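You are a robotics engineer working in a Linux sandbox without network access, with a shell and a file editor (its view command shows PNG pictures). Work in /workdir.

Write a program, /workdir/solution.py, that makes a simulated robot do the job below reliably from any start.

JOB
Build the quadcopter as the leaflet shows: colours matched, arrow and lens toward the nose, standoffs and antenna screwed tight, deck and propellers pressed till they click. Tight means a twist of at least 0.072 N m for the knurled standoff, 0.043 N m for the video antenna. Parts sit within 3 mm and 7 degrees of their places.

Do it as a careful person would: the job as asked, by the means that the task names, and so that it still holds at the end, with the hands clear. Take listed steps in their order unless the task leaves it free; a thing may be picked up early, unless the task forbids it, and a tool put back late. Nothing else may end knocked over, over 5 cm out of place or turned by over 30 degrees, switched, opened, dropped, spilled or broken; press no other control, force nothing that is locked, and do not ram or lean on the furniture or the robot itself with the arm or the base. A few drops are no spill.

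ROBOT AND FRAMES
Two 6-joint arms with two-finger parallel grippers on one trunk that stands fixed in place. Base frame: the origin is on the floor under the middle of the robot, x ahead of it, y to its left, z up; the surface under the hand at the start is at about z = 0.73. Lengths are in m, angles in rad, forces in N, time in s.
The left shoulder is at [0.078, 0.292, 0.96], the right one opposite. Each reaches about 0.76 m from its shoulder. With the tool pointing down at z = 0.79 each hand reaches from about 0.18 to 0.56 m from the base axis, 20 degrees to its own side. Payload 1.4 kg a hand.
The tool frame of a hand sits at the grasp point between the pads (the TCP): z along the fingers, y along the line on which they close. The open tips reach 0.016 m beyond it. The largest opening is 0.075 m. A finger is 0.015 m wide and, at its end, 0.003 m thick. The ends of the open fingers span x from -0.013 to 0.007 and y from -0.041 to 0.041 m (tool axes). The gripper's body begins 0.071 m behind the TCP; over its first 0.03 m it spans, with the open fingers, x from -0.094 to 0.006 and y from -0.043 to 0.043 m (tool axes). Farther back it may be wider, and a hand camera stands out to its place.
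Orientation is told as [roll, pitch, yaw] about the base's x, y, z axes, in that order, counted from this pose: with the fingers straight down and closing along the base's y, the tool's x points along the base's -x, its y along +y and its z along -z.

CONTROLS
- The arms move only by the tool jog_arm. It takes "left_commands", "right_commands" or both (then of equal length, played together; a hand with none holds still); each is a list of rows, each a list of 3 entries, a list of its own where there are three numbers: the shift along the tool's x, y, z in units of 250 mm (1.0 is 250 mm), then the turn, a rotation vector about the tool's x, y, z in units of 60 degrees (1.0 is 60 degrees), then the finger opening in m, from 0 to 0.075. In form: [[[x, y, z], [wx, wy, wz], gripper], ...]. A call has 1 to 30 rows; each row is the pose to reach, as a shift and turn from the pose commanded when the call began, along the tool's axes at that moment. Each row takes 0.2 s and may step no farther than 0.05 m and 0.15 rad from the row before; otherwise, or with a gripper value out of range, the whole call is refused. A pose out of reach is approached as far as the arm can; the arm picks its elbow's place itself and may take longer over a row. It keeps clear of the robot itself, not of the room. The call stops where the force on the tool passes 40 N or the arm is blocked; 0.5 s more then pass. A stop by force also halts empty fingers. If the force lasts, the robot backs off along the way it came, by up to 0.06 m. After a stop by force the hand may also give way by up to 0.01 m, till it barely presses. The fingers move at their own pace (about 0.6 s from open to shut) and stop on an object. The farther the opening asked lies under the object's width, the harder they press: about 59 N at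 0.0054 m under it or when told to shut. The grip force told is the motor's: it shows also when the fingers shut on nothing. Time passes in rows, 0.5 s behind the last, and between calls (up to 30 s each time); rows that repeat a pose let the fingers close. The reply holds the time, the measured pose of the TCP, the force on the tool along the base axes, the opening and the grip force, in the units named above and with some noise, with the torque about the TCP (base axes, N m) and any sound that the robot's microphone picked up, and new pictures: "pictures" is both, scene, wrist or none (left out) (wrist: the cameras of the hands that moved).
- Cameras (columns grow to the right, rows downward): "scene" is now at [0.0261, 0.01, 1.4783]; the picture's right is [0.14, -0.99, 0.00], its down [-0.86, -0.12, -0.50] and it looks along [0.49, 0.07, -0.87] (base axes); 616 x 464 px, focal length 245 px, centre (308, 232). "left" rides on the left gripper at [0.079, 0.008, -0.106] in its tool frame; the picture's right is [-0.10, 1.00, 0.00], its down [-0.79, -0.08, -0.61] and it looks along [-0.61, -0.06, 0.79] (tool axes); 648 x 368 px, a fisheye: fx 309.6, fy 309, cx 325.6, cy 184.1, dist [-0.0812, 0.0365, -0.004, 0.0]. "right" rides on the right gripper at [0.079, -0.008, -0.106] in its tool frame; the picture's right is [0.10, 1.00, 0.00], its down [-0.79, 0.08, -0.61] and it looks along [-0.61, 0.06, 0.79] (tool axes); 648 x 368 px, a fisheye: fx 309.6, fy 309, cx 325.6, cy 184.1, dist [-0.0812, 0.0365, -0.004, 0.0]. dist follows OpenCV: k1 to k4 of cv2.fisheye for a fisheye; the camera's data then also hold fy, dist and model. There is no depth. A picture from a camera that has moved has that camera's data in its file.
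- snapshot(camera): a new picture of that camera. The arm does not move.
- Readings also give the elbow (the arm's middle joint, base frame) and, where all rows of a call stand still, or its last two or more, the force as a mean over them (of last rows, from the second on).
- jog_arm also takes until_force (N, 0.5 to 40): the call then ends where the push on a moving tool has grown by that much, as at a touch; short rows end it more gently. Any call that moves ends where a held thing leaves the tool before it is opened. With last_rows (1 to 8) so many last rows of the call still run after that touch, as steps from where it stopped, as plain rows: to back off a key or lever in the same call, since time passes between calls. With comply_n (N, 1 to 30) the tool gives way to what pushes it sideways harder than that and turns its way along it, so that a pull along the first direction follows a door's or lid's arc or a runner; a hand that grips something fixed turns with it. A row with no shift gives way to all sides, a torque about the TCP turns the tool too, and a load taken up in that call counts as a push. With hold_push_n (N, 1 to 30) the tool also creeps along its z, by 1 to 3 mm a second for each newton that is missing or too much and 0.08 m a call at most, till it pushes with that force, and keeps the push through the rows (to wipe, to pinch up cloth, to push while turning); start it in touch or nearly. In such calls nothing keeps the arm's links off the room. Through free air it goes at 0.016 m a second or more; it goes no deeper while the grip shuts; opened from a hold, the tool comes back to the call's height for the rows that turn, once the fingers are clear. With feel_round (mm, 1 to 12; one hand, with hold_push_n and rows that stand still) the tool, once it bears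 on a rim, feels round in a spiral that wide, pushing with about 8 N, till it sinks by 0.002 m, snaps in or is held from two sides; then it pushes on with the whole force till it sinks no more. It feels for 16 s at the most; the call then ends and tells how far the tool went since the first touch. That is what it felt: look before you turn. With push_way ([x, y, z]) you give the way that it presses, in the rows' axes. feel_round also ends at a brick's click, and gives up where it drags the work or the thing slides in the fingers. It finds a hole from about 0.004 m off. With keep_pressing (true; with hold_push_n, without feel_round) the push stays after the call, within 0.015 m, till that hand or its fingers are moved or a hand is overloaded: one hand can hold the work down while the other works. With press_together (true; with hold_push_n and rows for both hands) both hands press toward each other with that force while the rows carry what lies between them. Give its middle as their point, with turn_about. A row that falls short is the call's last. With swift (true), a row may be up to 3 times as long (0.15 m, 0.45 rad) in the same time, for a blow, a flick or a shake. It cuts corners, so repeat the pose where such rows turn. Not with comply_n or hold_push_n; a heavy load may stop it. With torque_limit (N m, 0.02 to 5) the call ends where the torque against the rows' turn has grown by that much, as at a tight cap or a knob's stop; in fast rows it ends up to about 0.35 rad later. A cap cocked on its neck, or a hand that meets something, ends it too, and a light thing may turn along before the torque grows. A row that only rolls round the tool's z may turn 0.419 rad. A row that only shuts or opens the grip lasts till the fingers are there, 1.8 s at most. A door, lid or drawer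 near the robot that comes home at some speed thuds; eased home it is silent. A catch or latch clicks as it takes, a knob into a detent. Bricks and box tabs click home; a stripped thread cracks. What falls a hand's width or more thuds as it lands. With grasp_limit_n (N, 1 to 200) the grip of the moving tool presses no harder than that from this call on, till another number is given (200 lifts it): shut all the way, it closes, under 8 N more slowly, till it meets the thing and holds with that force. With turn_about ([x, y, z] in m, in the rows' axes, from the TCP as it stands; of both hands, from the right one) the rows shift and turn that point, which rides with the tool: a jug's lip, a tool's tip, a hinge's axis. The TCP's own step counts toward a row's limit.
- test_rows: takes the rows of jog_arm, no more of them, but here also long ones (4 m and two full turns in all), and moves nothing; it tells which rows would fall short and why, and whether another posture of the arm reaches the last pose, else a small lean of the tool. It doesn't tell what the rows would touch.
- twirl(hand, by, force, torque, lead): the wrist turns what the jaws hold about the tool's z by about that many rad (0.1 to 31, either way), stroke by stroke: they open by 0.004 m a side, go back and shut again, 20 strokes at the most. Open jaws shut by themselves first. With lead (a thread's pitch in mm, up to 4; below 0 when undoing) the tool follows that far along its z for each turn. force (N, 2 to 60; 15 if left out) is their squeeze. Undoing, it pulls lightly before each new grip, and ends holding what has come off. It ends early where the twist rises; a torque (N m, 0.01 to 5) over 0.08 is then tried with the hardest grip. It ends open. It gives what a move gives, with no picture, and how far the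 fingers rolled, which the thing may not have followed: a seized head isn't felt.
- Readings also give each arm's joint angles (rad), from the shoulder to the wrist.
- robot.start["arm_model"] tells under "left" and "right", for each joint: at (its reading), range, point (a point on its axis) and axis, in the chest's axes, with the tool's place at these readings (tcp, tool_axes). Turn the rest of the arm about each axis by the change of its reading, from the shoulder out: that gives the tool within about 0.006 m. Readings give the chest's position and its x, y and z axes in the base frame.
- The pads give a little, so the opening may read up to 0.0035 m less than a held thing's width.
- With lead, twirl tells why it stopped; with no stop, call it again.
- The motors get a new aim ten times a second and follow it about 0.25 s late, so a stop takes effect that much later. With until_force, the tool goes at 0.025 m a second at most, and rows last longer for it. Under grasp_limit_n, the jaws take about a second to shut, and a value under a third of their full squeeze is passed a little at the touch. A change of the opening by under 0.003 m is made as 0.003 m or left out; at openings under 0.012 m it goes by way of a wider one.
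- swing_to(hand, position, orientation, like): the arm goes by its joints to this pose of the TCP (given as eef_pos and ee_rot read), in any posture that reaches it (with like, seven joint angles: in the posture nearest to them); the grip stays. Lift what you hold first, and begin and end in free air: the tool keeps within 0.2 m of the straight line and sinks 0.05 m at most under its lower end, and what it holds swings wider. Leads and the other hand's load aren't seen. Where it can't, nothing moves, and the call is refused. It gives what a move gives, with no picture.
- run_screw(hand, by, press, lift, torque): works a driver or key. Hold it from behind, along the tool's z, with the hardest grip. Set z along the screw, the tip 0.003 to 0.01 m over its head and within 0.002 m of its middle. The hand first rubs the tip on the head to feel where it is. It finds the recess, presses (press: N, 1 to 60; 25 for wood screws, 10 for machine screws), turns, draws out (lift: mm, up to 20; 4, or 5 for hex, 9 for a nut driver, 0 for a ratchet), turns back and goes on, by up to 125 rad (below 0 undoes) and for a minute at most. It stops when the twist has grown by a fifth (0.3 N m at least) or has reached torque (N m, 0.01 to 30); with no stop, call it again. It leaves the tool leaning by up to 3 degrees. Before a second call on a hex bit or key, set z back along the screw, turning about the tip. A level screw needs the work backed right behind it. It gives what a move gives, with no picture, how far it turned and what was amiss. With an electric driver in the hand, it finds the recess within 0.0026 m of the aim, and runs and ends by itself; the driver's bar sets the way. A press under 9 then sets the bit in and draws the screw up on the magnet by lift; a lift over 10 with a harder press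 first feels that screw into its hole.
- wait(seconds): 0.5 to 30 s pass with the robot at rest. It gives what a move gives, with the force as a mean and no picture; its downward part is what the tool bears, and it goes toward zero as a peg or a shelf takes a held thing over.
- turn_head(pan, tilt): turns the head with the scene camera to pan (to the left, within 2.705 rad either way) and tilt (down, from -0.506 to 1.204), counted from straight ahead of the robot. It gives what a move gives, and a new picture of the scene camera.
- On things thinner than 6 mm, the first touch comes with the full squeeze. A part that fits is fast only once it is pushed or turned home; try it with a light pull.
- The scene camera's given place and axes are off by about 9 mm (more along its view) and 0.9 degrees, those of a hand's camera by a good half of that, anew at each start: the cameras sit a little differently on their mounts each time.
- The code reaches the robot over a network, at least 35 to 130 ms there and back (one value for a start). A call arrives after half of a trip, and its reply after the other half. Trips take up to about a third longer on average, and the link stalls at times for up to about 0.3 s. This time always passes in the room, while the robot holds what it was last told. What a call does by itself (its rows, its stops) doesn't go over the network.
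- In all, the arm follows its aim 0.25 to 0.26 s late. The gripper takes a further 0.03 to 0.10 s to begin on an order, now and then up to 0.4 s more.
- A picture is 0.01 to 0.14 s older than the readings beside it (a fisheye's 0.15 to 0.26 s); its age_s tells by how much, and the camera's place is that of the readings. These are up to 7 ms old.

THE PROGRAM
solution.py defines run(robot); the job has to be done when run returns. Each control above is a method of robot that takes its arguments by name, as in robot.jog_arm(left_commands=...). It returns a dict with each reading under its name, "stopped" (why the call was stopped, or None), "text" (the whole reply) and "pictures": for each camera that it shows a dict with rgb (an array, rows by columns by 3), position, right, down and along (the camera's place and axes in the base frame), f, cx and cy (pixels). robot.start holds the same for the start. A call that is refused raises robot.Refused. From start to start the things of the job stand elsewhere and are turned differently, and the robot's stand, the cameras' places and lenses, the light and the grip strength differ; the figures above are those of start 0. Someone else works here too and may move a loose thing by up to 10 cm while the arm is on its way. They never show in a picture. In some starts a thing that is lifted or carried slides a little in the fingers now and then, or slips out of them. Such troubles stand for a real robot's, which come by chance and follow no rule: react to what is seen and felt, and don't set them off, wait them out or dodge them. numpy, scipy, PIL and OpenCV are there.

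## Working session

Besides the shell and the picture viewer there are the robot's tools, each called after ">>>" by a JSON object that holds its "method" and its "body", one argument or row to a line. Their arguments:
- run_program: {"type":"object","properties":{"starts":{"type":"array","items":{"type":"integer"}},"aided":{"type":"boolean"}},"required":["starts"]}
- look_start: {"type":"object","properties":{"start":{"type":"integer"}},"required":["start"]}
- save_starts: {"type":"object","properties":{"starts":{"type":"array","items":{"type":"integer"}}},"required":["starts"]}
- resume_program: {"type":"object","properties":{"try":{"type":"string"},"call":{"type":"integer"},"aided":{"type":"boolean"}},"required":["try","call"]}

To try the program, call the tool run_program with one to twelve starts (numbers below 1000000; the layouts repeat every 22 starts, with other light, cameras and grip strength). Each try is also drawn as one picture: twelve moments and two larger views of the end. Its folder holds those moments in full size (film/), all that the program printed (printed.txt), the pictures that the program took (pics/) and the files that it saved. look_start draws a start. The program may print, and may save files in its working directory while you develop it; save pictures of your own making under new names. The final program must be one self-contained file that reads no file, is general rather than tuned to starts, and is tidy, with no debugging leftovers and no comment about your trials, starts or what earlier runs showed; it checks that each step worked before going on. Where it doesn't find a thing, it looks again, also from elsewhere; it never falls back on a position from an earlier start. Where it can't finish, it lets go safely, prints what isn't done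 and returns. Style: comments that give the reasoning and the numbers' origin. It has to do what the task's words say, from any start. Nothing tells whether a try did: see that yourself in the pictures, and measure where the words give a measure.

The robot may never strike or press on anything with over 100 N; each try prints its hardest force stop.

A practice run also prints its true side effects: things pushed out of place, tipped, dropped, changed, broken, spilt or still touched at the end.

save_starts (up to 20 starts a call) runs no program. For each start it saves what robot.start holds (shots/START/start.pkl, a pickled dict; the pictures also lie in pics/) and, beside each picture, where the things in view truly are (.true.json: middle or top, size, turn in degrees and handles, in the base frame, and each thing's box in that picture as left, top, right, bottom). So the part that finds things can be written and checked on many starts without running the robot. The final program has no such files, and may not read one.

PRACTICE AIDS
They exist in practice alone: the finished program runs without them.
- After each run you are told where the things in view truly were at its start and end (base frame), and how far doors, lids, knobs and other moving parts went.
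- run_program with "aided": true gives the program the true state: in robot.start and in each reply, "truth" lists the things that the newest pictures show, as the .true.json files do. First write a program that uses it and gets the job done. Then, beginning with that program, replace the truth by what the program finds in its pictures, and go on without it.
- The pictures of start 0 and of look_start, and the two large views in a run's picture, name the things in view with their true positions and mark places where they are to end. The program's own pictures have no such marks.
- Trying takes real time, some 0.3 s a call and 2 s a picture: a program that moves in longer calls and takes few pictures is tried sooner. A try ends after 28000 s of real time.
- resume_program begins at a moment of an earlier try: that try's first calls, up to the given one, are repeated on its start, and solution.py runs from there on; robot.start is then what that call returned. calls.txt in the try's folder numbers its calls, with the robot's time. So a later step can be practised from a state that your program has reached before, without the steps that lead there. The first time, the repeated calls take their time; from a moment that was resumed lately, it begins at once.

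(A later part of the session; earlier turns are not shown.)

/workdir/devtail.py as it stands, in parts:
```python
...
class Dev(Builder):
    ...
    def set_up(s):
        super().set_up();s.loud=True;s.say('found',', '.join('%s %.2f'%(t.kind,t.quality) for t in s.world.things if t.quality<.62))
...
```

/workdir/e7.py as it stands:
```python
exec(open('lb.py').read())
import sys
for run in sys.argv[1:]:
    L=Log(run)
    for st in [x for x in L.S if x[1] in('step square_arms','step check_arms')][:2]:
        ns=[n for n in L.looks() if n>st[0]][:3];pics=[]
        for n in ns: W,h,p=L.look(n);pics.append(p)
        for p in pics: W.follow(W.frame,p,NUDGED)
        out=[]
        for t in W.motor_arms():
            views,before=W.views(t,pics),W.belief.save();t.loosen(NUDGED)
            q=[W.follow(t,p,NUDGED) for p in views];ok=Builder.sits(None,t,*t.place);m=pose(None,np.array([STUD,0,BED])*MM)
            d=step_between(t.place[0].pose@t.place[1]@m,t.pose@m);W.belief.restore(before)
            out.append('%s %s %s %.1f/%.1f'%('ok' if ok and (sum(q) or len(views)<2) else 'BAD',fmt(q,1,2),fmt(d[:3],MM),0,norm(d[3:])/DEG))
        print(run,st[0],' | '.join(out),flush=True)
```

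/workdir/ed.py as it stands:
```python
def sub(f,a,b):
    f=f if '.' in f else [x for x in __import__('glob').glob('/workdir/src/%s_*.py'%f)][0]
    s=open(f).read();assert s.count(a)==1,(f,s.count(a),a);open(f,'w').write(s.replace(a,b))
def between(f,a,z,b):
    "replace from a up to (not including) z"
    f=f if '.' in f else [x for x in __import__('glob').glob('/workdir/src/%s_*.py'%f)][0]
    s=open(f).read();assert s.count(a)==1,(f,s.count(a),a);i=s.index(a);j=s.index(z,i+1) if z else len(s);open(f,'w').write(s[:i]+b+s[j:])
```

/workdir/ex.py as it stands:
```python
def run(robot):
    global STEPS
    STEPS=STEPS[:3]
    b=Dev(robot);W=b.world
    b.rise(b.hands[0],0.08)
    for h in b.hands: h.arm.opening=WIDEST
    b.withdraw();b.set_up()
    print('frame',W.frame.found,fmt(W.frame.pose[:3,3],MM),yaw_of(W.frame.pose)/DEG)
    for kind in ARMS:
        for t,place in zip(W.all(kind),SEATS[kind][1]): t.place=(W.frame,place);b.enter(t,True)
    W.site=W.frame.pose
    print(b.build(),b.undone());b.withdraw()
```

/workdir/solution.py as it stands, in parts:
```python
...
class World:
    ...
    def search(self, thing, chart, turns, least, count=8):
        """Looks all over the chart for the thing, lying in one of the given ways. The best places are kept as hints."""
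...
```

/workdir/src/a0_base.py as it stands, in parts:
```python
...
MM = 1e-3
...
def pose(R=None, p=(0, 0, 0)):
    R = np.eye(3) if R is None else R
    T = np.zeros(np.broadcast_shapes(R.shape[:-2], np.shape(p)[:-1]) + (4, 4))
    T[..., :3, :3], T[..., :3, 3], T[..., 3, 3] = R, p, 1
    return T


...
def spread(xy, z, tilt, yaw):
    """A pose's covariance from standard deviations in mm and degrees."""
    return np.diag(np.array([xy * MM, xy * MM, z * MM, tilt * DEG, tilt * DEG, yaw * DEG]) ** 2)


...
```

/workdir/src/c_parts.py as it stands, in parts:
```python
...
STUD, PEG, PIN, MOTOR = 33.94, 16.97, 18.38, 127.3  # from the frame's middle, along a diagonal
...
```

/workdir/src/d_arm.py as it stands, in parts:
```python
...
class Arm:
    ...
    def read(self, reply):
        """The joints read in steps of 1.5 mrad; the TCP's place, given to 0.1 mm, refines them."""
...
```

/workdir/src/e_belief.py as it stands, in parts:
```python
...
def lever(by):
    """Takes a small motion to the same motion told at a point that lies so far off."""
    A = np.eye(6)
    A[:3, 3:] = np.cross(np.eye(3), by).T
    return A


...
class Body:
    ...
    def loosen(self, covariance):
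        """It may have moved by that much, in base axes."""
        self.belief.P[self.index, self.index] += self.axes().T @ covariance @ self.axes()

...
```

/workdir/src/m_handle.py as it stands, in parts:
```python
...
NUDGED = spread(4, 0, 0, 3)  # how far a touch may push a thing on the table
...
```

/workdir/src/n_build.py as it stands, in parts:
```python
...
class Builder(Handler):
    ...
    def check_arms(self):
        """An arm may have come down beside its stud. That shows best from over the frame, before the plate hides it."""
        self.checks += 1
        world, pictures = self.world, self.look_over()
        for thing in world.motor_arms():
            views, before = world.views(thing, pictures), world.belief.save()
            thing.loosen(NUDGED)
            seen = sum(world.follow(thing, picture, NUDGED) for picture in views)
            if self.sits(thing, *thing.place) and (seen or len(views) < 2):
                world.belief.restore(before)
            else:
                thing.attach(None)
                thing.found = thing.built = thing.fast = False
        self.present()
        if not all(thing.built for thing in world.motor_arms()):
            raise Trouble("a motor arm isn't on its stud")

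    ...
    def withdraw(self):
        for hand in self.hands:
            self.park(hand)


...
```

>>> {"method": "resume_program", "body": {
  "try": "027_start211",
  "call": 162
}}

```text
start 211: the program crashed; ended at 292 s after 1 calls; force stops 0; side effects: none; picture: runs/028_start211/film.png
truly, at the start (base frame, m): quadcopter frame middle [0.414, 0.174, 0.745], turned -171.0 degrees; red motor arm middle [0.297, 0.262, 0.748], turned 58.0 degrees; blue motor arm middle [0.343, 0.402, 0.748], turned 27.0 degrees; red motor arm middle [0.481, 0.359, 0.754], turned 99.0 degrees; blue motor arm middle [0.561, 0.187, 0.748], turned 49.0 degrees; arm clamp plate middle [0.374, -0.073, 0.745], turned -23.0 degrees; green power board middle [0.417, 0.026, 0.734], turned -81.0 degrees; flight controller middle [0.337, 0.025, 0.736], turned 65.0 degrees; nose camera middle [0.294, -0.034, 0.741], turned 51.0 degrees; radio receiver middle [0.468, 0.026, 0.739], turned -155.0 degrees; small flight battery middle [0.675, -0.3, 0.743], turned -18.0 degrees; red propeller middle [0.436, 0.534, 0.739], turned 171.0 degrees; blue propeller middle [0.723, 0.313, 0.739], turned 175.0 degrees; red propeller middle [0.298, 0.52, 0.739], turned -37.0 degrees; blue propeller middle [0.561, 0.484, 0.739], turned -5.0 degrees; knurled standoff middle [0.489, -0.253, 0.736], turned -110.0 degrees
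truly, at the end (base frame, m): quadcopter frame middle [0.435, 0.168, 0.745], turned -10.0 degrees; red motor arm middle [0.373, 0.128, 0.754], turned -145.0 degrees; blue motor arm middle [0.39, 0.232, 0.763], turned 126.0 degrees; red motor arm middle [0.499, 0.217, 0.754], turned 36.0 degrees; blue motor arm middle [0.48, 0.111, 0.754], turned -55.0 degrees; arm clamp plate middle [0.374, -0.073, 0.745], turned -23.0 degrees; green power board middle [0.417, 0.026, 0.734], turned -81.0 degrees; flight controller middle [0.337, 0.025, 0.736], turned 65.0 degrees; nose camera middle [0.294, -0.034, 0.741], turned 51.0 degrees; radio receiver middle [0.468, 0.026, 0.739], turned -155.0 degrees; small flight battery middle [0.675, -0.3, 0.743], turned -18.0 degrees; red propeller middle [0.436, 0.534, 0.739], turned 171.0 degrees; blue propeller middle [0.723, 0.313, 0.739], turned 175.0 degrees; red propeller middle [0.298, 0.52, 0.739], turned -37.0 degrees; blue propeller middle [0.561, 0.484, 0.739], turned -5.0 degrees; knurled standoff middle [0.489, -0.253, 0.736], turned -110.0 degrees
Traceback (most recent call last):
  File "solution.py", line 3048, in run
    b.withdraw();b.set_up()
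    ~~~~~~~~~~^^
  File "solution.py", line 2923, in withdraw
    self.park(hand)
    ~~~~~~~~~^^^^^^
  File "solution.py", line 2204, in park
    self.travel(hand, hand.pose_at(hand.arm.parked))
    ~~~~~~~~~~~^^^^^^^^^^^^^^^^^^^^^^^^^^^^^^^^^^^^^
  File "solution.py", line 2200, in travel
    self.move({hand: self.route(hand, goal)})
                     ~~~~~~~~~~^^^^^^^^^^^^
  File "solution.py", line 2167, in route
    ground, others = self.world.ground(held), other.arm.balls(other.q)
                     ~~~~~~~~~~~~~~~~~^^^^^^
  File "solution.py", line 1440, in ground
    ground = Ground([piece for thing in self.known(*but) for piece in thing.pieces()], self.table[:2] - half, self.table[:2] + half)
                                                                                       ~~~~~~~~~~^^^^
TypeError: 'NoneType' object is not subscriptable
```

```bash
cd /workdir; cat > e4.py <<'EOF'
from ed import *
sub('n','''        """An arm may have come down beside its stud. That shows best from over the frame, before the plate hides it."""''',
'''        """An arm may stand on its motor's foot with its root on or beside the stud. That shows best from over the frame,
        before the plate hides it."""''')
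sub('n','''            thing.loosen(NUDGED)
            seen =''','''            A = lever(thing.pose[:3, :3] @ (-MOTOR * MM, 0, 0))
            thing.loosen(A @ spread(3, 0.5, 4, 3) @ A.T)
            seen =''')
s=open('e7.py').read().replace("t.loosen(NUDGED)","A=lever(t.pose[:3,:3]@(-MOTOR*MM,0,0));t.loosen(A@spread(3,.5,4,3)@A.T)");open('e7.py','w').write(s)
s=open('ex.py').read().replace("b.withdraw();b.set_up()","b.set_up()").replace("0.08","0.15");open('ex.py','w').write(s)
EOF
./py e4.py; ./mk; (./py e7.py 026_128 026_132 > o1.txt 2>&1 & ./py e7.py 026_140 026_137 > o2.txt 2>&1; wait); cat o1.txt o2.txt | cut -c1-260
```

```text
026_128 636 ok [0.66 0.77] [0.0 0.0 -0.7] 0.0/1.2 | ok [0.75 0.68] [0.3 0.4 0.9] 0.0/0.4 | ok [0.73] [-0.8 0.9 -2.1] 0.0/1.9 | ok [0.81] [-0.4 -0.1 -1.8] 0.0/1.5
026_128 715 ok [0.66 0.78] [0.3 0.3 -0.4] 0.0/0.6 | ok [0.75 0.66] [0.2 0.4 0.5] 0.0/0.5 | ok [0.75 0.74] [-0.6 1.2 -2.8] 0.0/1.8 | ok [0.78] [0.2 0.3 -0.2] 0.0/0.6
026_132 621 ok [0.72 0.77 0.68] [-0.2 0.3 -0.6] 0.0/2.3 | ok [0.69 0.78] [0.6 -0.3 -0.7] 0.0/0.8 | ok [0.73] [-0.6 -0.6 -1.8] 0.0/2.1 | ok [0.80 0.71] [0.4 0.2 -2.0] 0.0/2.1
026_132 768 ok [0.73 0.77 0.66] [0.1 0.4 -0.9] 0.0/1.4 | ok [0.70 0.77] [0.8 -0.4 -1.1] 0.0/0.8 | ok [0.73] [-1.2 -0.7 -3.5] 0.0/2.3 | ok [0.77 0.68] [0.5 -0.0 -2.2] 0.0/1.6
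026_140 578 ok [0.69 0.68] [0.1 0.5 -1.1] 0.0/1.9 | ok [0.73 0.73] [0.2 0.1 -0.2] 0.0/1.7 | ok [0.77] [-0.2 0.6 -0.0] 0.0/1.1 | ok [0.76] [-1.2 0.4 0.5] 0.0/1.7
026_140 769 ok [0.72 0.68] [0.4 0.4 -1.3] 0.0/1.2 | ok [0.74 0.73] [-0.1 -0.0 -2.1] 0.0/1.7 | ok [0.75] [0.2 0.4 -0.5] 0.0/1.2 | ok [0.75] [-0.7 0.7 -0.2] 0.0/1.3
026_137 689 ok [0.72] [0.7 -0.7 -0.8] 0.0/3.7 | ok [0.72 0.72 0.74] [0.0 0.5 0.1] 0.0/3.0 | ok [0.65] [-0.6 -0.6 1.9] 0.0/2.2 | ok [0.78] [0.2 1.2 -0.5] 0.0/2.3
026_137 841 ok [0.73] [-0.2 0.1 -2.2] 0.0/1.5 | ok [0.69 0.72 0.76] [-0.2 -0.0 0.6] 0.0/1.1 | ok [0.66 0.80] [-0.3 -0.7 1.0] 0.0/1.1 | ok [0.78] [1.7 -0.6 -1.4] 0.0/1.0
```

>>> {"method": "resume_program", "body": {
  "try": "027_start211",
  "call": 162
}}

```text
start 211: the program ran to its end; ended at 539 s after 132 calls; force stops 0; side effects: none; picture: runs/029_start211/film.png
truly, at the start (base frame, m): quadcopter frame middle [0.414, 0.174, 0.745], turned -171.0 degrees; red motor arm middle [0.297, 0.262, 0.748], turned 58.0 degrees; blue motor arm middle [0.343, 0.402, 0.748], turned 27.0 degrees; red motor arm middle [0.481, 0.359, 0.754], turned 99.0 degrees; blue motor arm middle [0.561, 0.187, 0.748], turned 49.0 degrees; arm clamp plate middle [0.374, -0.073, 0.745], turned -23.0 degrees; green power board middle [0.417, 0.026, 0.734], turned -81.0 degrees; flight controller middle [0.337, 0.025, 0.736], turned 65.0 degrees; nose camera middle [0.294, -0.034, 0.741], turned 51.0 degrees; radio receiver middle [0.468, 0.026, 0.739], turned -155.0 degrees; small flight battery middle [0.675, -0.3, 0.743], turned -18.0 degrees; red propeller middle [0.436, 0.534, 0.739], turned 171.0 degrees; blue propeller middle [0.723, 0.313, 0.739], turned 175.0 degrees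; red propeller middle [0.298, 0.52, 0.739], turned -37.0 degrees; blue propeller middle [0.561, 0.484, 0.739], turned -5.0 degrees; knurled standoff middle [0.489, -0.253, 0.736], turned -110.0 degrees
truly, at the end (base frame, m): quadcopter frame middle [0.436, 0.168, 0.745], turned -10.0 degrees; red motor arm middle [0.373, 0.128, 0.754], turned -145.0 degrees; blue motor arm middle [0.393, 0.235, 0.754], turned 125.0 degrees; red motor arm middle [0.499, 0.217, 0.754], turned 36.0 degrees; blue motor arm middle [0.48, 0.111, 0.754], turned -55.0 degrees; arm clamp plate middle [0.436, 0.173, 0.764], turned -9.0 degrees; green power board middle [0.417, 0.026, 0.734], turned -81.0 degrees; flight controller middle [0.337, 0.025, 0.736], turned 65.0 degrees; nose camera middle [0.294, -0.034, 0.741], turned 51.0 degrees; radio receiver middle [0.468, 0.026, 0.739], turned -155.0 degrees; small flight battery middle [0.675, -0.3, 0.743], turned -18.0 degrees; red propeller middle [0.436, 0.534, 0.739], turned 171.0 degrees; blue propeller middle [0.723, 0.313, 0.739], turned 175.0 degrees; red propeller middle [0.298, 0.52, 0.739], turned -37.0 degrees; blue propeller middle [0.561, 0.484, 0.739], turned -5.0 degrees; knurled standoff middle [0.489, -0.253, 0.736], turned -110.0 degrees
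frame False [430.1 168.4 730.9] -9.665241623585192
76 a motor arm isn't on its stud | True []
```

```bash
cd /workdir; grep -E "STEP|sits|TROUBLE|plan|missing|lowered|fit (red|blue) arm" runs/029_start211/log.txt | cut -c1-130 | head -70; cat src/*.py > solution.py; ./py -c "import solution; print('ok')"; diff sol_027.py solution.py
```

```text
33 324 STEP clamp plate cpu 16
67 375  missing []
76 416     fit red arm q0.70 n160  [0.6 -0.8 0.7][0.2 -0.5 -0.7]
76 416     fit red arm q0.73 n183  [-0.2 1.7 -0.8][0.5 -0.1 0.1]
76 416    sits True [0.5 0.4 0.1][-0.1 -0.0 0.5]
76 416     fit red arm q0.66 n185  [-1.6 -0.1 2.0][-0.2 -1.1 0.4]
76 416    sits True [-0.6 -0.2 -1.7][-0.9 0.7 -0.5]
76 416     fit blue arm q0.78 n181  [9.8 0.1 -17.9][6.6 6.3 1.3]
76 416     fit blue arm q0.76 n203  [1.0 0.3 -0.0][-0.1 0.4 0.1]
76 416     fit blue arm q0.85 n170  [-1.3 0.3 -1.4][0.4 0.0 -0.3]
76 416    sits False [-1.0 -3.1 15.4][-6.6 -6.9 0.4]
76 416     fit blue arm q0.75 n165  [-1.7 2.3 5.6][-2.8 -0.9 -0.4]
76 416     fit blue arm q0.77 n174  [-1.0 1.9 -2.5][-0.9 0.6 0.3]
76 416    sits True [1.0 -0.0 -2.4][-1.6 -0.6 -0.4]
76 416 TROUBLE a motor arm isn't on its stud
76 416 STEP blue arm cpu 26
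84 442    sits False [-0.2 -3.6 12.1][-5.4 -7.0 0.1]
84 442  missing []
84 442  plan blue arm [385 228 760] left lean 9 cost 3.2 to 0 [430 169 730] pad [65.9 0.0 20.6] w 16
86 448     fit blue arm q0.83 n240  [-2.2 -2.2 -4.7][0.6 -0.5 -0.0]
92 457     fit blue arm q0.79 n255  [0.4 -0.3 -1.5][0.5 0.1 0.2]
99 467    lowered True
104 472     fit blue arm q0.84 n218  [0.6 -0.4 0.0][0.5 0.5 -0.0]
104 472    sits True [-0.2 0.1 2.1][0.4 0.6 -0.1]
104 472     fit blue arm q0.83 n219  [-0.3 -0.1 -0.1][0.1 0.5 -0.0]
104 472 STEP clamp plate cpu 31
111 494     fit red arm q0.72 n158  [0.6 -1.1 -0.1][0.4 0.5 -0.5]
111 494     fit red arm q0.72 n174  [-0.3 1.1 0.1][-0.2 -0.0 0.1]
111 494    sits True [0.9 0.4 0.1][-0.4 -0.2 0.5]
111 494     fit red arm q0.66 n180  [-1.8 0.5 0.8][-0.1 -0.6 0.6]
111 494    sits True [-0.7 -1.0 -0.9][-0.4 0.4 -0.6]
111 494     fit blue arm q0.77 n162  [-0.5 -0.4 2.4][0.8 0.5 0.7]
111 494     fit blue arm q0.81 n187  [-0.1 0.0 -0.2][0.1 0.2 -0.2]
111 494     fit blue arm q0.87 n154  [-0.7 0.4 -1.4][0.5 -0.3 -0.3]
111 494    sits True [0.4 0.2 -0.3][0.5 0.4 -0.1]
111 494     fit blue arm q0.75 n165  [-2.0 2.4 4.2][-2.1 -1.1 -0.3]
111 494     fit blue arm q0.80 n178  [-1.0 2.1 -2.2][-0.9 0.6 0.2]
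111 494    sits True [0.9 -0.5 -1.7][-1.4 -0.0 -0.3]
111 494  plan clamp plate [366 -77 746] left lean 4 cost 3.0 to 1 [431 169 751] pad [0.0 0.0 7.4] w 58
126 527    lowered True
131 532    sits True [0.2 0.9 0.0][-1.0 0.8 0.4]
ok
349a350
> ARMS = ("red arm", "blue arm")
1423a1425,1427
>     def motor_arms(self):
>         return [thing for thing in self.things if thing.kind in ARMS]
> 
1935a1940,1941
>         if self.thing.kind in ARMS:  # held by its round motor an arm may swing, and its holes are out of view
>             own += 18 * (self.widths > 0.02)
2544a2551,2554
>     def __init__(self, robot):
>         super().__init__(robot)
>         self.checks = 0  # how often the motor arms have been looked over
> 
2564,2570c2574,2579
<         for kind in STEPS:
<             for _ in range(6 + 5 * KINDS[kind]):
<                 if kind in self.undone():
<                     self.attempt(self.advance, kind)
<             if kind in self.undone():
<                 return False
<         return True
---
>         tries = {kind: 6 + 5 * KINDS[kind] for kind in STEPS}
>         while self.undone() and tries[self.undone()[0]]:
>             kind = self.undone()[0]
>             tries[kind] -= 1
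>             self.attempt(self.advance, kind)
>         return not self.undone()
2599a2609,2610
>         if kind == "clamp plate" and not thing.built and self.checks < 3:
>             self.check_arms()
2772a2784,2802
>     def check_arms(self):
>         """An arm may stand on its motor's foot with its root on or beside the stud. That shows best from over the frame,
>         before the plate hides it."""
>         self.checks += 1
>         world, pictures = self.world, self.look_over()
>         for thing in world.motor_arms():
>             views, before = world.views(thing, pictures), world.belief.save()
>             A = lever(thing.pose[:3, :3] @ (-MOTOR * MM, 0, 0))
>             thing.loosen(A @ spread(3, 0.5, 4, 3) @ A.T)
>             seen = sum(world.follow(thing, picture, NUDGED) for picture in views)
>             if self.sits(thing, *thing.place) and (seen or len(views) < 2):
>                 world.belief.restore(before)
>             else:
>                 thing.attach(None)
>                 thing.found = thing.built = thing.fast = False
>         self.present()
>         if not all(thing.built for thing in world.motor_arms()):
>             raise Trouble("a motor arm isn't on its stud")
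> 
2787c2817
<             askew = [thing for thing in self.world.all("red arm") + self.world.all("blue arm") if self.swing_of(thing, pictures) > ASKEW]
---
>             askew = [thing for thing in self.world.motor_arms() if self.swing_of(thing, pictures) > ASKEW]
2839,2840c2869,2871
<         """Whether the thing is seen in that place. One picture tells heights only to about 2 mm."""
<         middle = pose(None, thing.shape.middle)
---
>         """Whether the thing is seen in that place; an arm, which has play, is judged at its stud. One picture tells
>         heights only to about 2 mm."""
>         middle = pose(None, np.array([STUD, 0, BED]) * MM if thing.kind in ARMS else thing.shape.middle)
```

>>> {"method": "run_program", "body": {
  "starts": [199,202,205,215,217]
}}

```text
start 199: the program ran to its end; ended at 2403 s after 1278 calls; force stops 0; side effects: none; picture: runs/030_start199/film.png
truly, at the start (base frame, m): quadcopter frame middle [0.317, -0.045, 0.745], turned 61.0 degrees; red motor arm middle [0.215, 0.145, 0.748], turned 107.0 degrees; blue motor arm middle [0.426, 0.26, 0.754], turned 97.0 degrees; red motor arm middle [0.448, 0.41, 0.748], turned 115.0 degrees; blue motor arm middle [0.581, 0.315, 0.748], turned 179.0 degrees; arm clamp plate middle [0.196, -0.348, 0.743], turned 145.0 degrees; green power board middle [0.487, -0.093, 0.734], turned -47.0 degrees; flight controller middle [0.281, -0.334, 0.736], turned 178.0 degrees; nose camera middle [0.665, -0.41, 0.741], turned 132.0 degrees; radio receiver middle [0.555, -0.29, 0.739], turned -17.0 degrees; small flight battery middle [0.418, -0.343, 0.743], turned -78.0 degrees; red propeller middle [0.326, 0.329, 0.739], turned -18.0 degrees; blue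 propeller middle [0.209, 0.326, 0.739], turned -100.0 degrees; red propeller middle [0.347, 0.104, 0.739], turned 12.0 degrees; blue propeller middle [0.508, 0.078, 0.739], turned -173.0 degrees; knurled standoff middle [0.567, -0.182, 0.736], turned 179.0 degrees
truly, at the end (base frame, m): quadcopter frame middle [0.377, -0.068, 0.746], turned -1.0 degrees; red motor arm middle [0.322, -0.117, 0.754], turned -135.0 degrees; blue motor arm middle [0.323, -0.008, 0.754], turned 135.0 degrees; red motor arm middle [0.431, -0.009, 0.754], turned 45.0 degrees; blue motor arm middle [0.431, -0.117, 0.754], turned -45.0 degrees; arm clamp plate middle [0.377, -0.063, 0.764], turned -91.0 degrees; green power board middle [0.376, -0.063, 0.758], turned -1.0 degrees; flight controller middle [0.377, -0.064, 0.769], turned -1.0 degrees; nose camera middle [0.378, 0.003, 0.757], turned 0.0 degrees; radio receiver middle [0.377, -0.117, 0.755], turned -1.0 degrees; small flight battery middle [0.377, -0.063, 0.801], turned 0.0 degrees; red propeller middle [0.287, -0.152, 0.779], turned 45.0 degrees; blue propeller middle [0.467, -0.153, 0.779], turned 136.0 degrees; red propeller middle [0.467, 0.027, 0.779], turned 45.0 degrees; blue propeller middle [0.287, 0.028, 0.779], turned 135.0 degrees; knurled standoff middle [0.353, -0.087, 0.772], turned -156.0 degrees
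Trying again: the fingers missed the standoff
Trying again: a finger met something at the standoff
Trying again: a finger met something at the standoff
Trying again: the standoff doesn't go on
Trying again: the red propeller has slipped out
Trying again: the blue propeller doesn't go on
The quadcopter is built.

start 202: the program ran to its end; ended at 3180 s after 1478 calls; force stops 0; side effects: none; picture: runs/030_start202/film.png
truly, at the start (base frame, m): quadcopter frame middle [0.468, 0.097, 0.745], turned 85.0 degrees; red motor arm middle [0.628, 0.126, 0.748], turned -127.0 degrees; blue motor arm middle [0.676, 0.396, 0.748], turned -21.0 degrees; red motor arm middle [0.5, 0.365, 0.754], turned 84.0 degrees; blue motor arm middle [0.377, 0.195, 0.748], turned 10.0 degrees; arm clamp plate middle [0.507, -0.039, 0.743], turned -42.0 degrees; green power board middle [0.34, 0.057, 0.734], turned -165.0 degrees; flight controller middle [0.356, -0.326, 0.736], turned 88.0 degrees; nose camera middle [0.366, -0.253, 0.741], turned 38.0 degrees; radio receiver middle [0.426, -0.055, 0.739], turned 94.0 degrees; small flight battery middle [0.764, -0.342, 0.743], turned -125.0 degrees; red propeller middle [0.391, 0.415, 0.739], turned -108.0 degrees; blue propeller middle [0.517, 0.536, 0.739], turned 97.0 degrees; red propeller middle [0.328, 0.321, 0.739], turned 99.0 degrees; blue propeller middle [0.745, 0.49, 0.739], turned 6.0 degrees; knurled standoff middle [0.457, -0.425, 0.736], turned -89.0 degrees
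truly, at the end (base frame, m): quadcopter frame middle [0.435, 0.182, 0.746], turned 159.0 degrees; red motor arm middle [0.363, 0.146, 0.754], turned -155.0 degrees; blue motor arm middle [0.402, 0.247, 0.754], turned 114.0 degrees; red motor arm middle [0.502, 0.21, 0.754], turned 26.0 degrees; blue motor arm middle [0.465, 0.108, 0.754], turned -65.0 degrees; arm clamp plate middle [0.433, 0.177, 0.764], turned -21.0 degrees; green power board middle [0.432, 0.178, 0.758], turned 159.0 degrees; flight controller middle [0.433, 0.178, 0.769], turned 159.0 degrees; nose camera middle [0.41, 0.115, 0.757], turned 159.0 degrees; radio receiver middle [0.452, 0.227, 0.755], turned 160.0 degrees; small flight battery middle [0.433, 0.178, 0.801], turned -21.0 degrees; red propeller middle [0.548, 0.232, 0.779], turned -155.0 degrees; blue propeller middle [0.381, 0.293, 0.779], turned 114.0 degrees; red propeller middle [0.317, 0.125, 0.779], turned 26.0 degrees; blue propeller middle [0.412, 0.429, 0.737], turned 105.0 degrees; knurled standoff middle [0.419, 0.208, 0.772], turned -126.0 degrees
Trying again: the standoff isn't where it was
Trying again: a finger met something at the blue propeller
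Trying again: no grip fits the blue propeller
Trying again: no grip fits the blue propeller
Trying again: no grip fits the blue propeller
Trying again: no grip fits the blue propeller
Trying again: no grip fits the blue propeller
Trying again: no grip fits the blue propeller
Trying again: no grip fits the blue propeller
Trying again: no grip fits the blue propeller
Trying again: no grip fits the blue propeller
Trying again: no grip fits the blue propeller
Trying again: no grip fits the blue propeller
Trying again: no grip fits the blue propeller
Trying again: no grip fits the blue propeller
Trying again: no grip fits the blue propeller
Not done: blue propeller

start 205: the program ran to its end; ended at 2177 s after 1143 calls; force stops 0; side effects: none; picture: runs/030_start205/film.png
truly, at the start (base frame, m): quadcopter frame middle [0.296, 0.143, 0.745], turned 25.0 degrees; red motor arm middle [0.476, 0.164, 0.748], turned -179.0 degrees; blue motor arm middle [0.562, 0.06, 0.748], turned 49.0 degrees; red motor arm middle [0.396, 0.393, 0.748], turned 44.0 degrees; blue motor arm middle [0.412, 0.518, 0.748], turned -9.0 degrees; arm clamp plate middle [0.536, -0.174, 0.751], turned -30.0 degrees; green power board middle [0.635, -0.07, 0.734], turned -172.0 degrees; flight controller middle [0.357, -0.233, 0.736], turned -114.0 degrees; nose camera middle [0.411, 0.065, 0.741], turned -104.0 degrees; radio receiver middle [0.637, -0.31, 0.739], turned 3.0 degrees; small flight battery middle [0.576, -0.281, 0.743], turned -24.0 degrees; red propeller middle [0.292, 0.382, 0.739], turned 101.0 degrees; blue propeller middle [0.512, 0.388, 0.739], turned -92.0 degrees; red propeller middle [0.63, 0.547, 0.739], turned -7.0 degrees; blue propeller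 middle [0.559, 0.233, 0.739], turned -157.0 degrees; knurled standoff middle [0.454, 0.004, 0.736], turned -103.0 degrees
truly, at the end (base frame, m): quadcopter frame middle [0.394, 0.189, 0.746], turned 78.0 degrees; red motor arm middle [0.346, 0.253, 0.754], turned 125.0 degrees; blue motor arm middle [0.326, 0.147, 0.754], turned -145.0 degrees; red motor arm middle [0.432, 0.126, 0.754], turned -56.0 degrees; blue motor arm middle [0.453, 0.232, 0.754], turned 33.0 degrees; arm clamp plate middle [0.389, 0.19, 0.764], turned 78.0 degrees; green power board middle [0.389, 0.19, 0.758], turned -102.0 degrees; flight controller middle [0.389, 0.19, 0.769], turned 78.0 degrees; nose camera middle [0.325, 0.203, 0.76], turned 78.0 degrees; radio receiver middle [0.442, 0.178, 0.755], turned 79.0 degrees; small flight battery middle [0.39, 0.189, 0.801], turned 78.0 degrees; red propeller middle [0.318, 0.294, 0.779], turned -56.0 degrees; blue propeller middle [0.284, 0.118, 0.779], turned -146.0 degrees; red propeller middle [0.461, 0.084, 0.779], turned -55.0 degrees; blue propeller middle [0.495, 0.26, 0.779], turned -146.0 degrees; knurled standoff middle [0.408, 0.161, 0.772], turned 146.0 degrees
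Trying again: the flight controller isn't where it was
The quadcopter is built.

start 215: the program ran to its end; ended at 2050 s after 1115 calls; force stops 0; side effects: none; picture: runs/030_start215/film.png
truly, at the start (base frame, m): quadcopter frame middle [0.381, 0.072, 0.745], turned -103.0 degrees; red motor arm middle [0.371, 0.201, 0.748], turned 16.0 degrees; blue motor arm middle [0.41, 0.376, 0.748], turned -144.0 degrees; red motor arm middle [0.547, 0.137, 0.748], turned -95.0 degrees; blue motor arm middle [0.505, 0.354, 0.754], turned 90.0 degrees; arm clamp plate middle [0.623, -0.275, 0.743], turned -93.0 degrees; green power board middle [0.252, -0.291, 0.734], turned -88.0 degrees; flight controller middle [0.475, -0.015, 0.736], turned -82.0 degrees; nose camera middle [0.512, -0.269, 0.741], turned -98.0 degrees; radio receiver middle [0.275, -0.375, 0.739], turned -100.0 degrees; small flight battery middle [0.508, -0.4, 0.743], turned -73.0 degrees; red propeller middle [0.688, 0.331, 0.739], turned 90.0 degrees; blue propeller middle [0.313, 0.432, 0.739], turned -89.0 degrees; red propeller middle [0.411, 0.479, 0.739], turned -179.0 degrees; blue propeller middle [0.527, 0.501, 0.739], turned 75.0 degrees; knurled standoff middle [0.282, -0.163, 0.736], turned -169.0 degrees
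truly, at the end (base frame, m): quadcopter frame middle [0.381, 0.072, 0.746], turned -101.0 degrees; red motor arm middle [0.428, 0.006, 0.754], turned -57.0 degrees; blue motor arm middle [0.322, 0.028, 0.754], turned -147.0 degrees; red motor arm middle [0.344, 0.135, 0.754], turned 123.0 degrees; blue motor arm middle [0.45, 0.113, 0.754], turned 33.0 degrees; arm clamp plate middle [0.386, 0.07, 0.764], turned -102.0 degrees; green power board middle [0.386, 0.07, 0.758], turned -101.0 degrees; flight controller middle [0.387, 0.07, 0.769], turned -102.0 degrees; nose camera middle [0.451, 0.058, 0.757], turned -101.0 degrees; radio receiver middle [0.333, 0.081, 0.755], turned 79.0 degrees; small flight battery middle [0.386, 0.071, 0.801], turned 80.0 degrees; red propeller middle [0.456, -0.036, 0.779], turned 123.0 degrees; blue propeller middle [0.28, 0.001, 0.779], turned -147.0 degrees; red propeller middle [0.316, 0.178, 0.779], turned 123.0 degrees; blue propeller middle [0.492, 0.14, 0.779], turned 33.0 degrees; knurled standoff middle [0.367, 0.099, 0.772], turned -42.0 degrees
Trying again: the standoff isn't where it was
Trying again: the frame isn't where it was
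Trying again: the red propeller doesn't go on
The quadcopter is built.

start 217: the program ran to its end; ended at 2153 s after 1099 calls; force stops 0; side effects: none; picture: runs/030_start217/film.png
truly, at the start (base frame, m): quadcopter frame middle [0.53, 0.104, 0.745], turned 44.0 degrees; red motor arm middle [0.345, 0.121, 0.748], turned -90.0 degrees; blue motor arm middle [0.65, 0.265, 0.748], turned 167.0 degrees; red motor arm middle [0.278, 0.34, 0.748], turned 15.0 degrees; blue motor arm middle [0.511, 0.311, 0.754], turned 87.0 degrees; arm clamp plate middle [0.402, -0.186, 0.753], turned 49.0 degrees; green power board middle [0.24, 0.095, 0.734], turned 15.0 degrees; flight controller middle [0.266, -0.097, 0.736], turned 162.0 degrees; nose camera middle [0.409, 0.038, 0.741], turned 126.0 degrees; radio receiver middle [0.252, -0.291, 0.739], turned -102.0 degrees; small flight battery middle [0.455, -0.065, 0.743], turned 34.0 degrees; red propeller middle [0.282, 0.41, 0.739], turned 10.0 degrees; blue propeller middle [0.311, 0.455, 0.739], turned 179.0 degrees; red propeller middle [0.605, 0.353, 0.739], turned -26.0 degrees; blue propeller middle [0.465, 0.478, 0.739], turned -8.0 degrees; knurled standoff middle [0.301, -0.314, 0.736], turned 130.0 degrees
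truly, at the end (base frame, m): quadcopter frame middle [0.414, 0.114, 0.746], turned 168.0 degrees; red motor arm middle [0.349, 0.066, 0.754], turned -146.0 degrees; blue motor arm middle [0.37, 0.172, 0.754], turned 125.0 degrees; red motor arm middle [0.475, 0.153, 0.754], turned 35.0 degrees; blue motor arm middle [0.456, 0.046, 0.754], turned -55.0 degrees; arm clamp plate middle [0.412, 0.11, 0.764], turned 168.0 degrees; green power board middle [0.413, 0.109, 0.758], turned -12.0 degrees; flight controller middle [0.413, 0.109, 0.769], turned 168.0 degrees; nose camera middle [0.399, 0.044, 0.757], turned 168.0 degrees; radio receiver middle [0.424, 0.162, 0.755], turned -12.0 degrees; small flight battery middle [0.412, 0.11, 0.801], turned -11.0 degrees; red propeller middle [0.517, 0.182, 0.779], turned -145.0 degrees; blue propeller middle [0.341, 0.214, 0.779], turned 124.0 degrees; red propeller middle [0.307, 0.038, 0.779], turned -146.0 degrees; blue propeller middle [0.484, 0.004, 0.779], turned -55.0 degrees; knurled standoff middle [0.394, 0.138, 0.772], turned 104.0 degrees
Trying again: the nose camera isn't where it was
The quadcopter is built.
```

```bash
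cd /workdir; cmp solution.py runs/030_start202/solution.py && echo same; ./py - <<'EOF'
import cv2,glob,re,numpy as np
def pics(run): return sorted(glob.glob(f'runs/{run}/pics/*.png'),key=lambda f:int(re.search(r'/(\d+)_\w+\.png',f)[1]))
def ld(f):
    im=(255*(cv2.imread(f)[::-1,::-1]/255.)**.7).astype(np.uint8);im=cv2.resize(im,(648,368));cv2.putText(im,f[5:17]+' '+f.split('/')[-1],(3,14),0,.5,(0,255,255),1);return im
a=[ld(f) for f in pics('030_start205')[-3:]];b=[ld(f) for f in pics('030_start202')[-3:]]
cv2.imwrite('v/a.png',np.vstack([np.hstack(a),np.hstack(b)]))
EOF
```

```text
same
```

View /workdir/v/a.png

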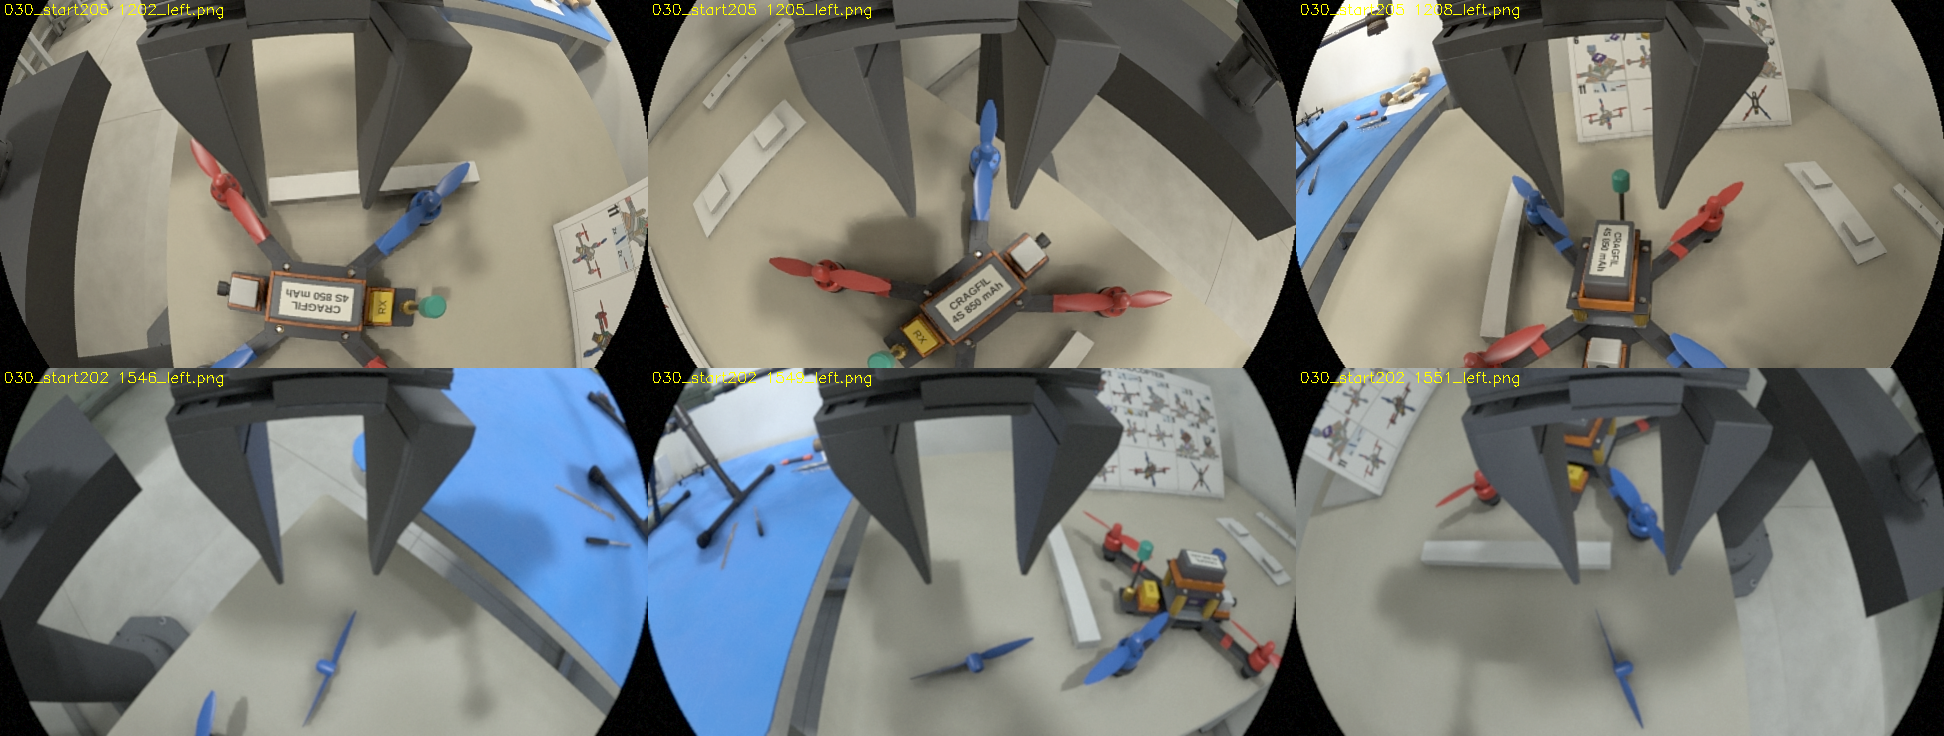

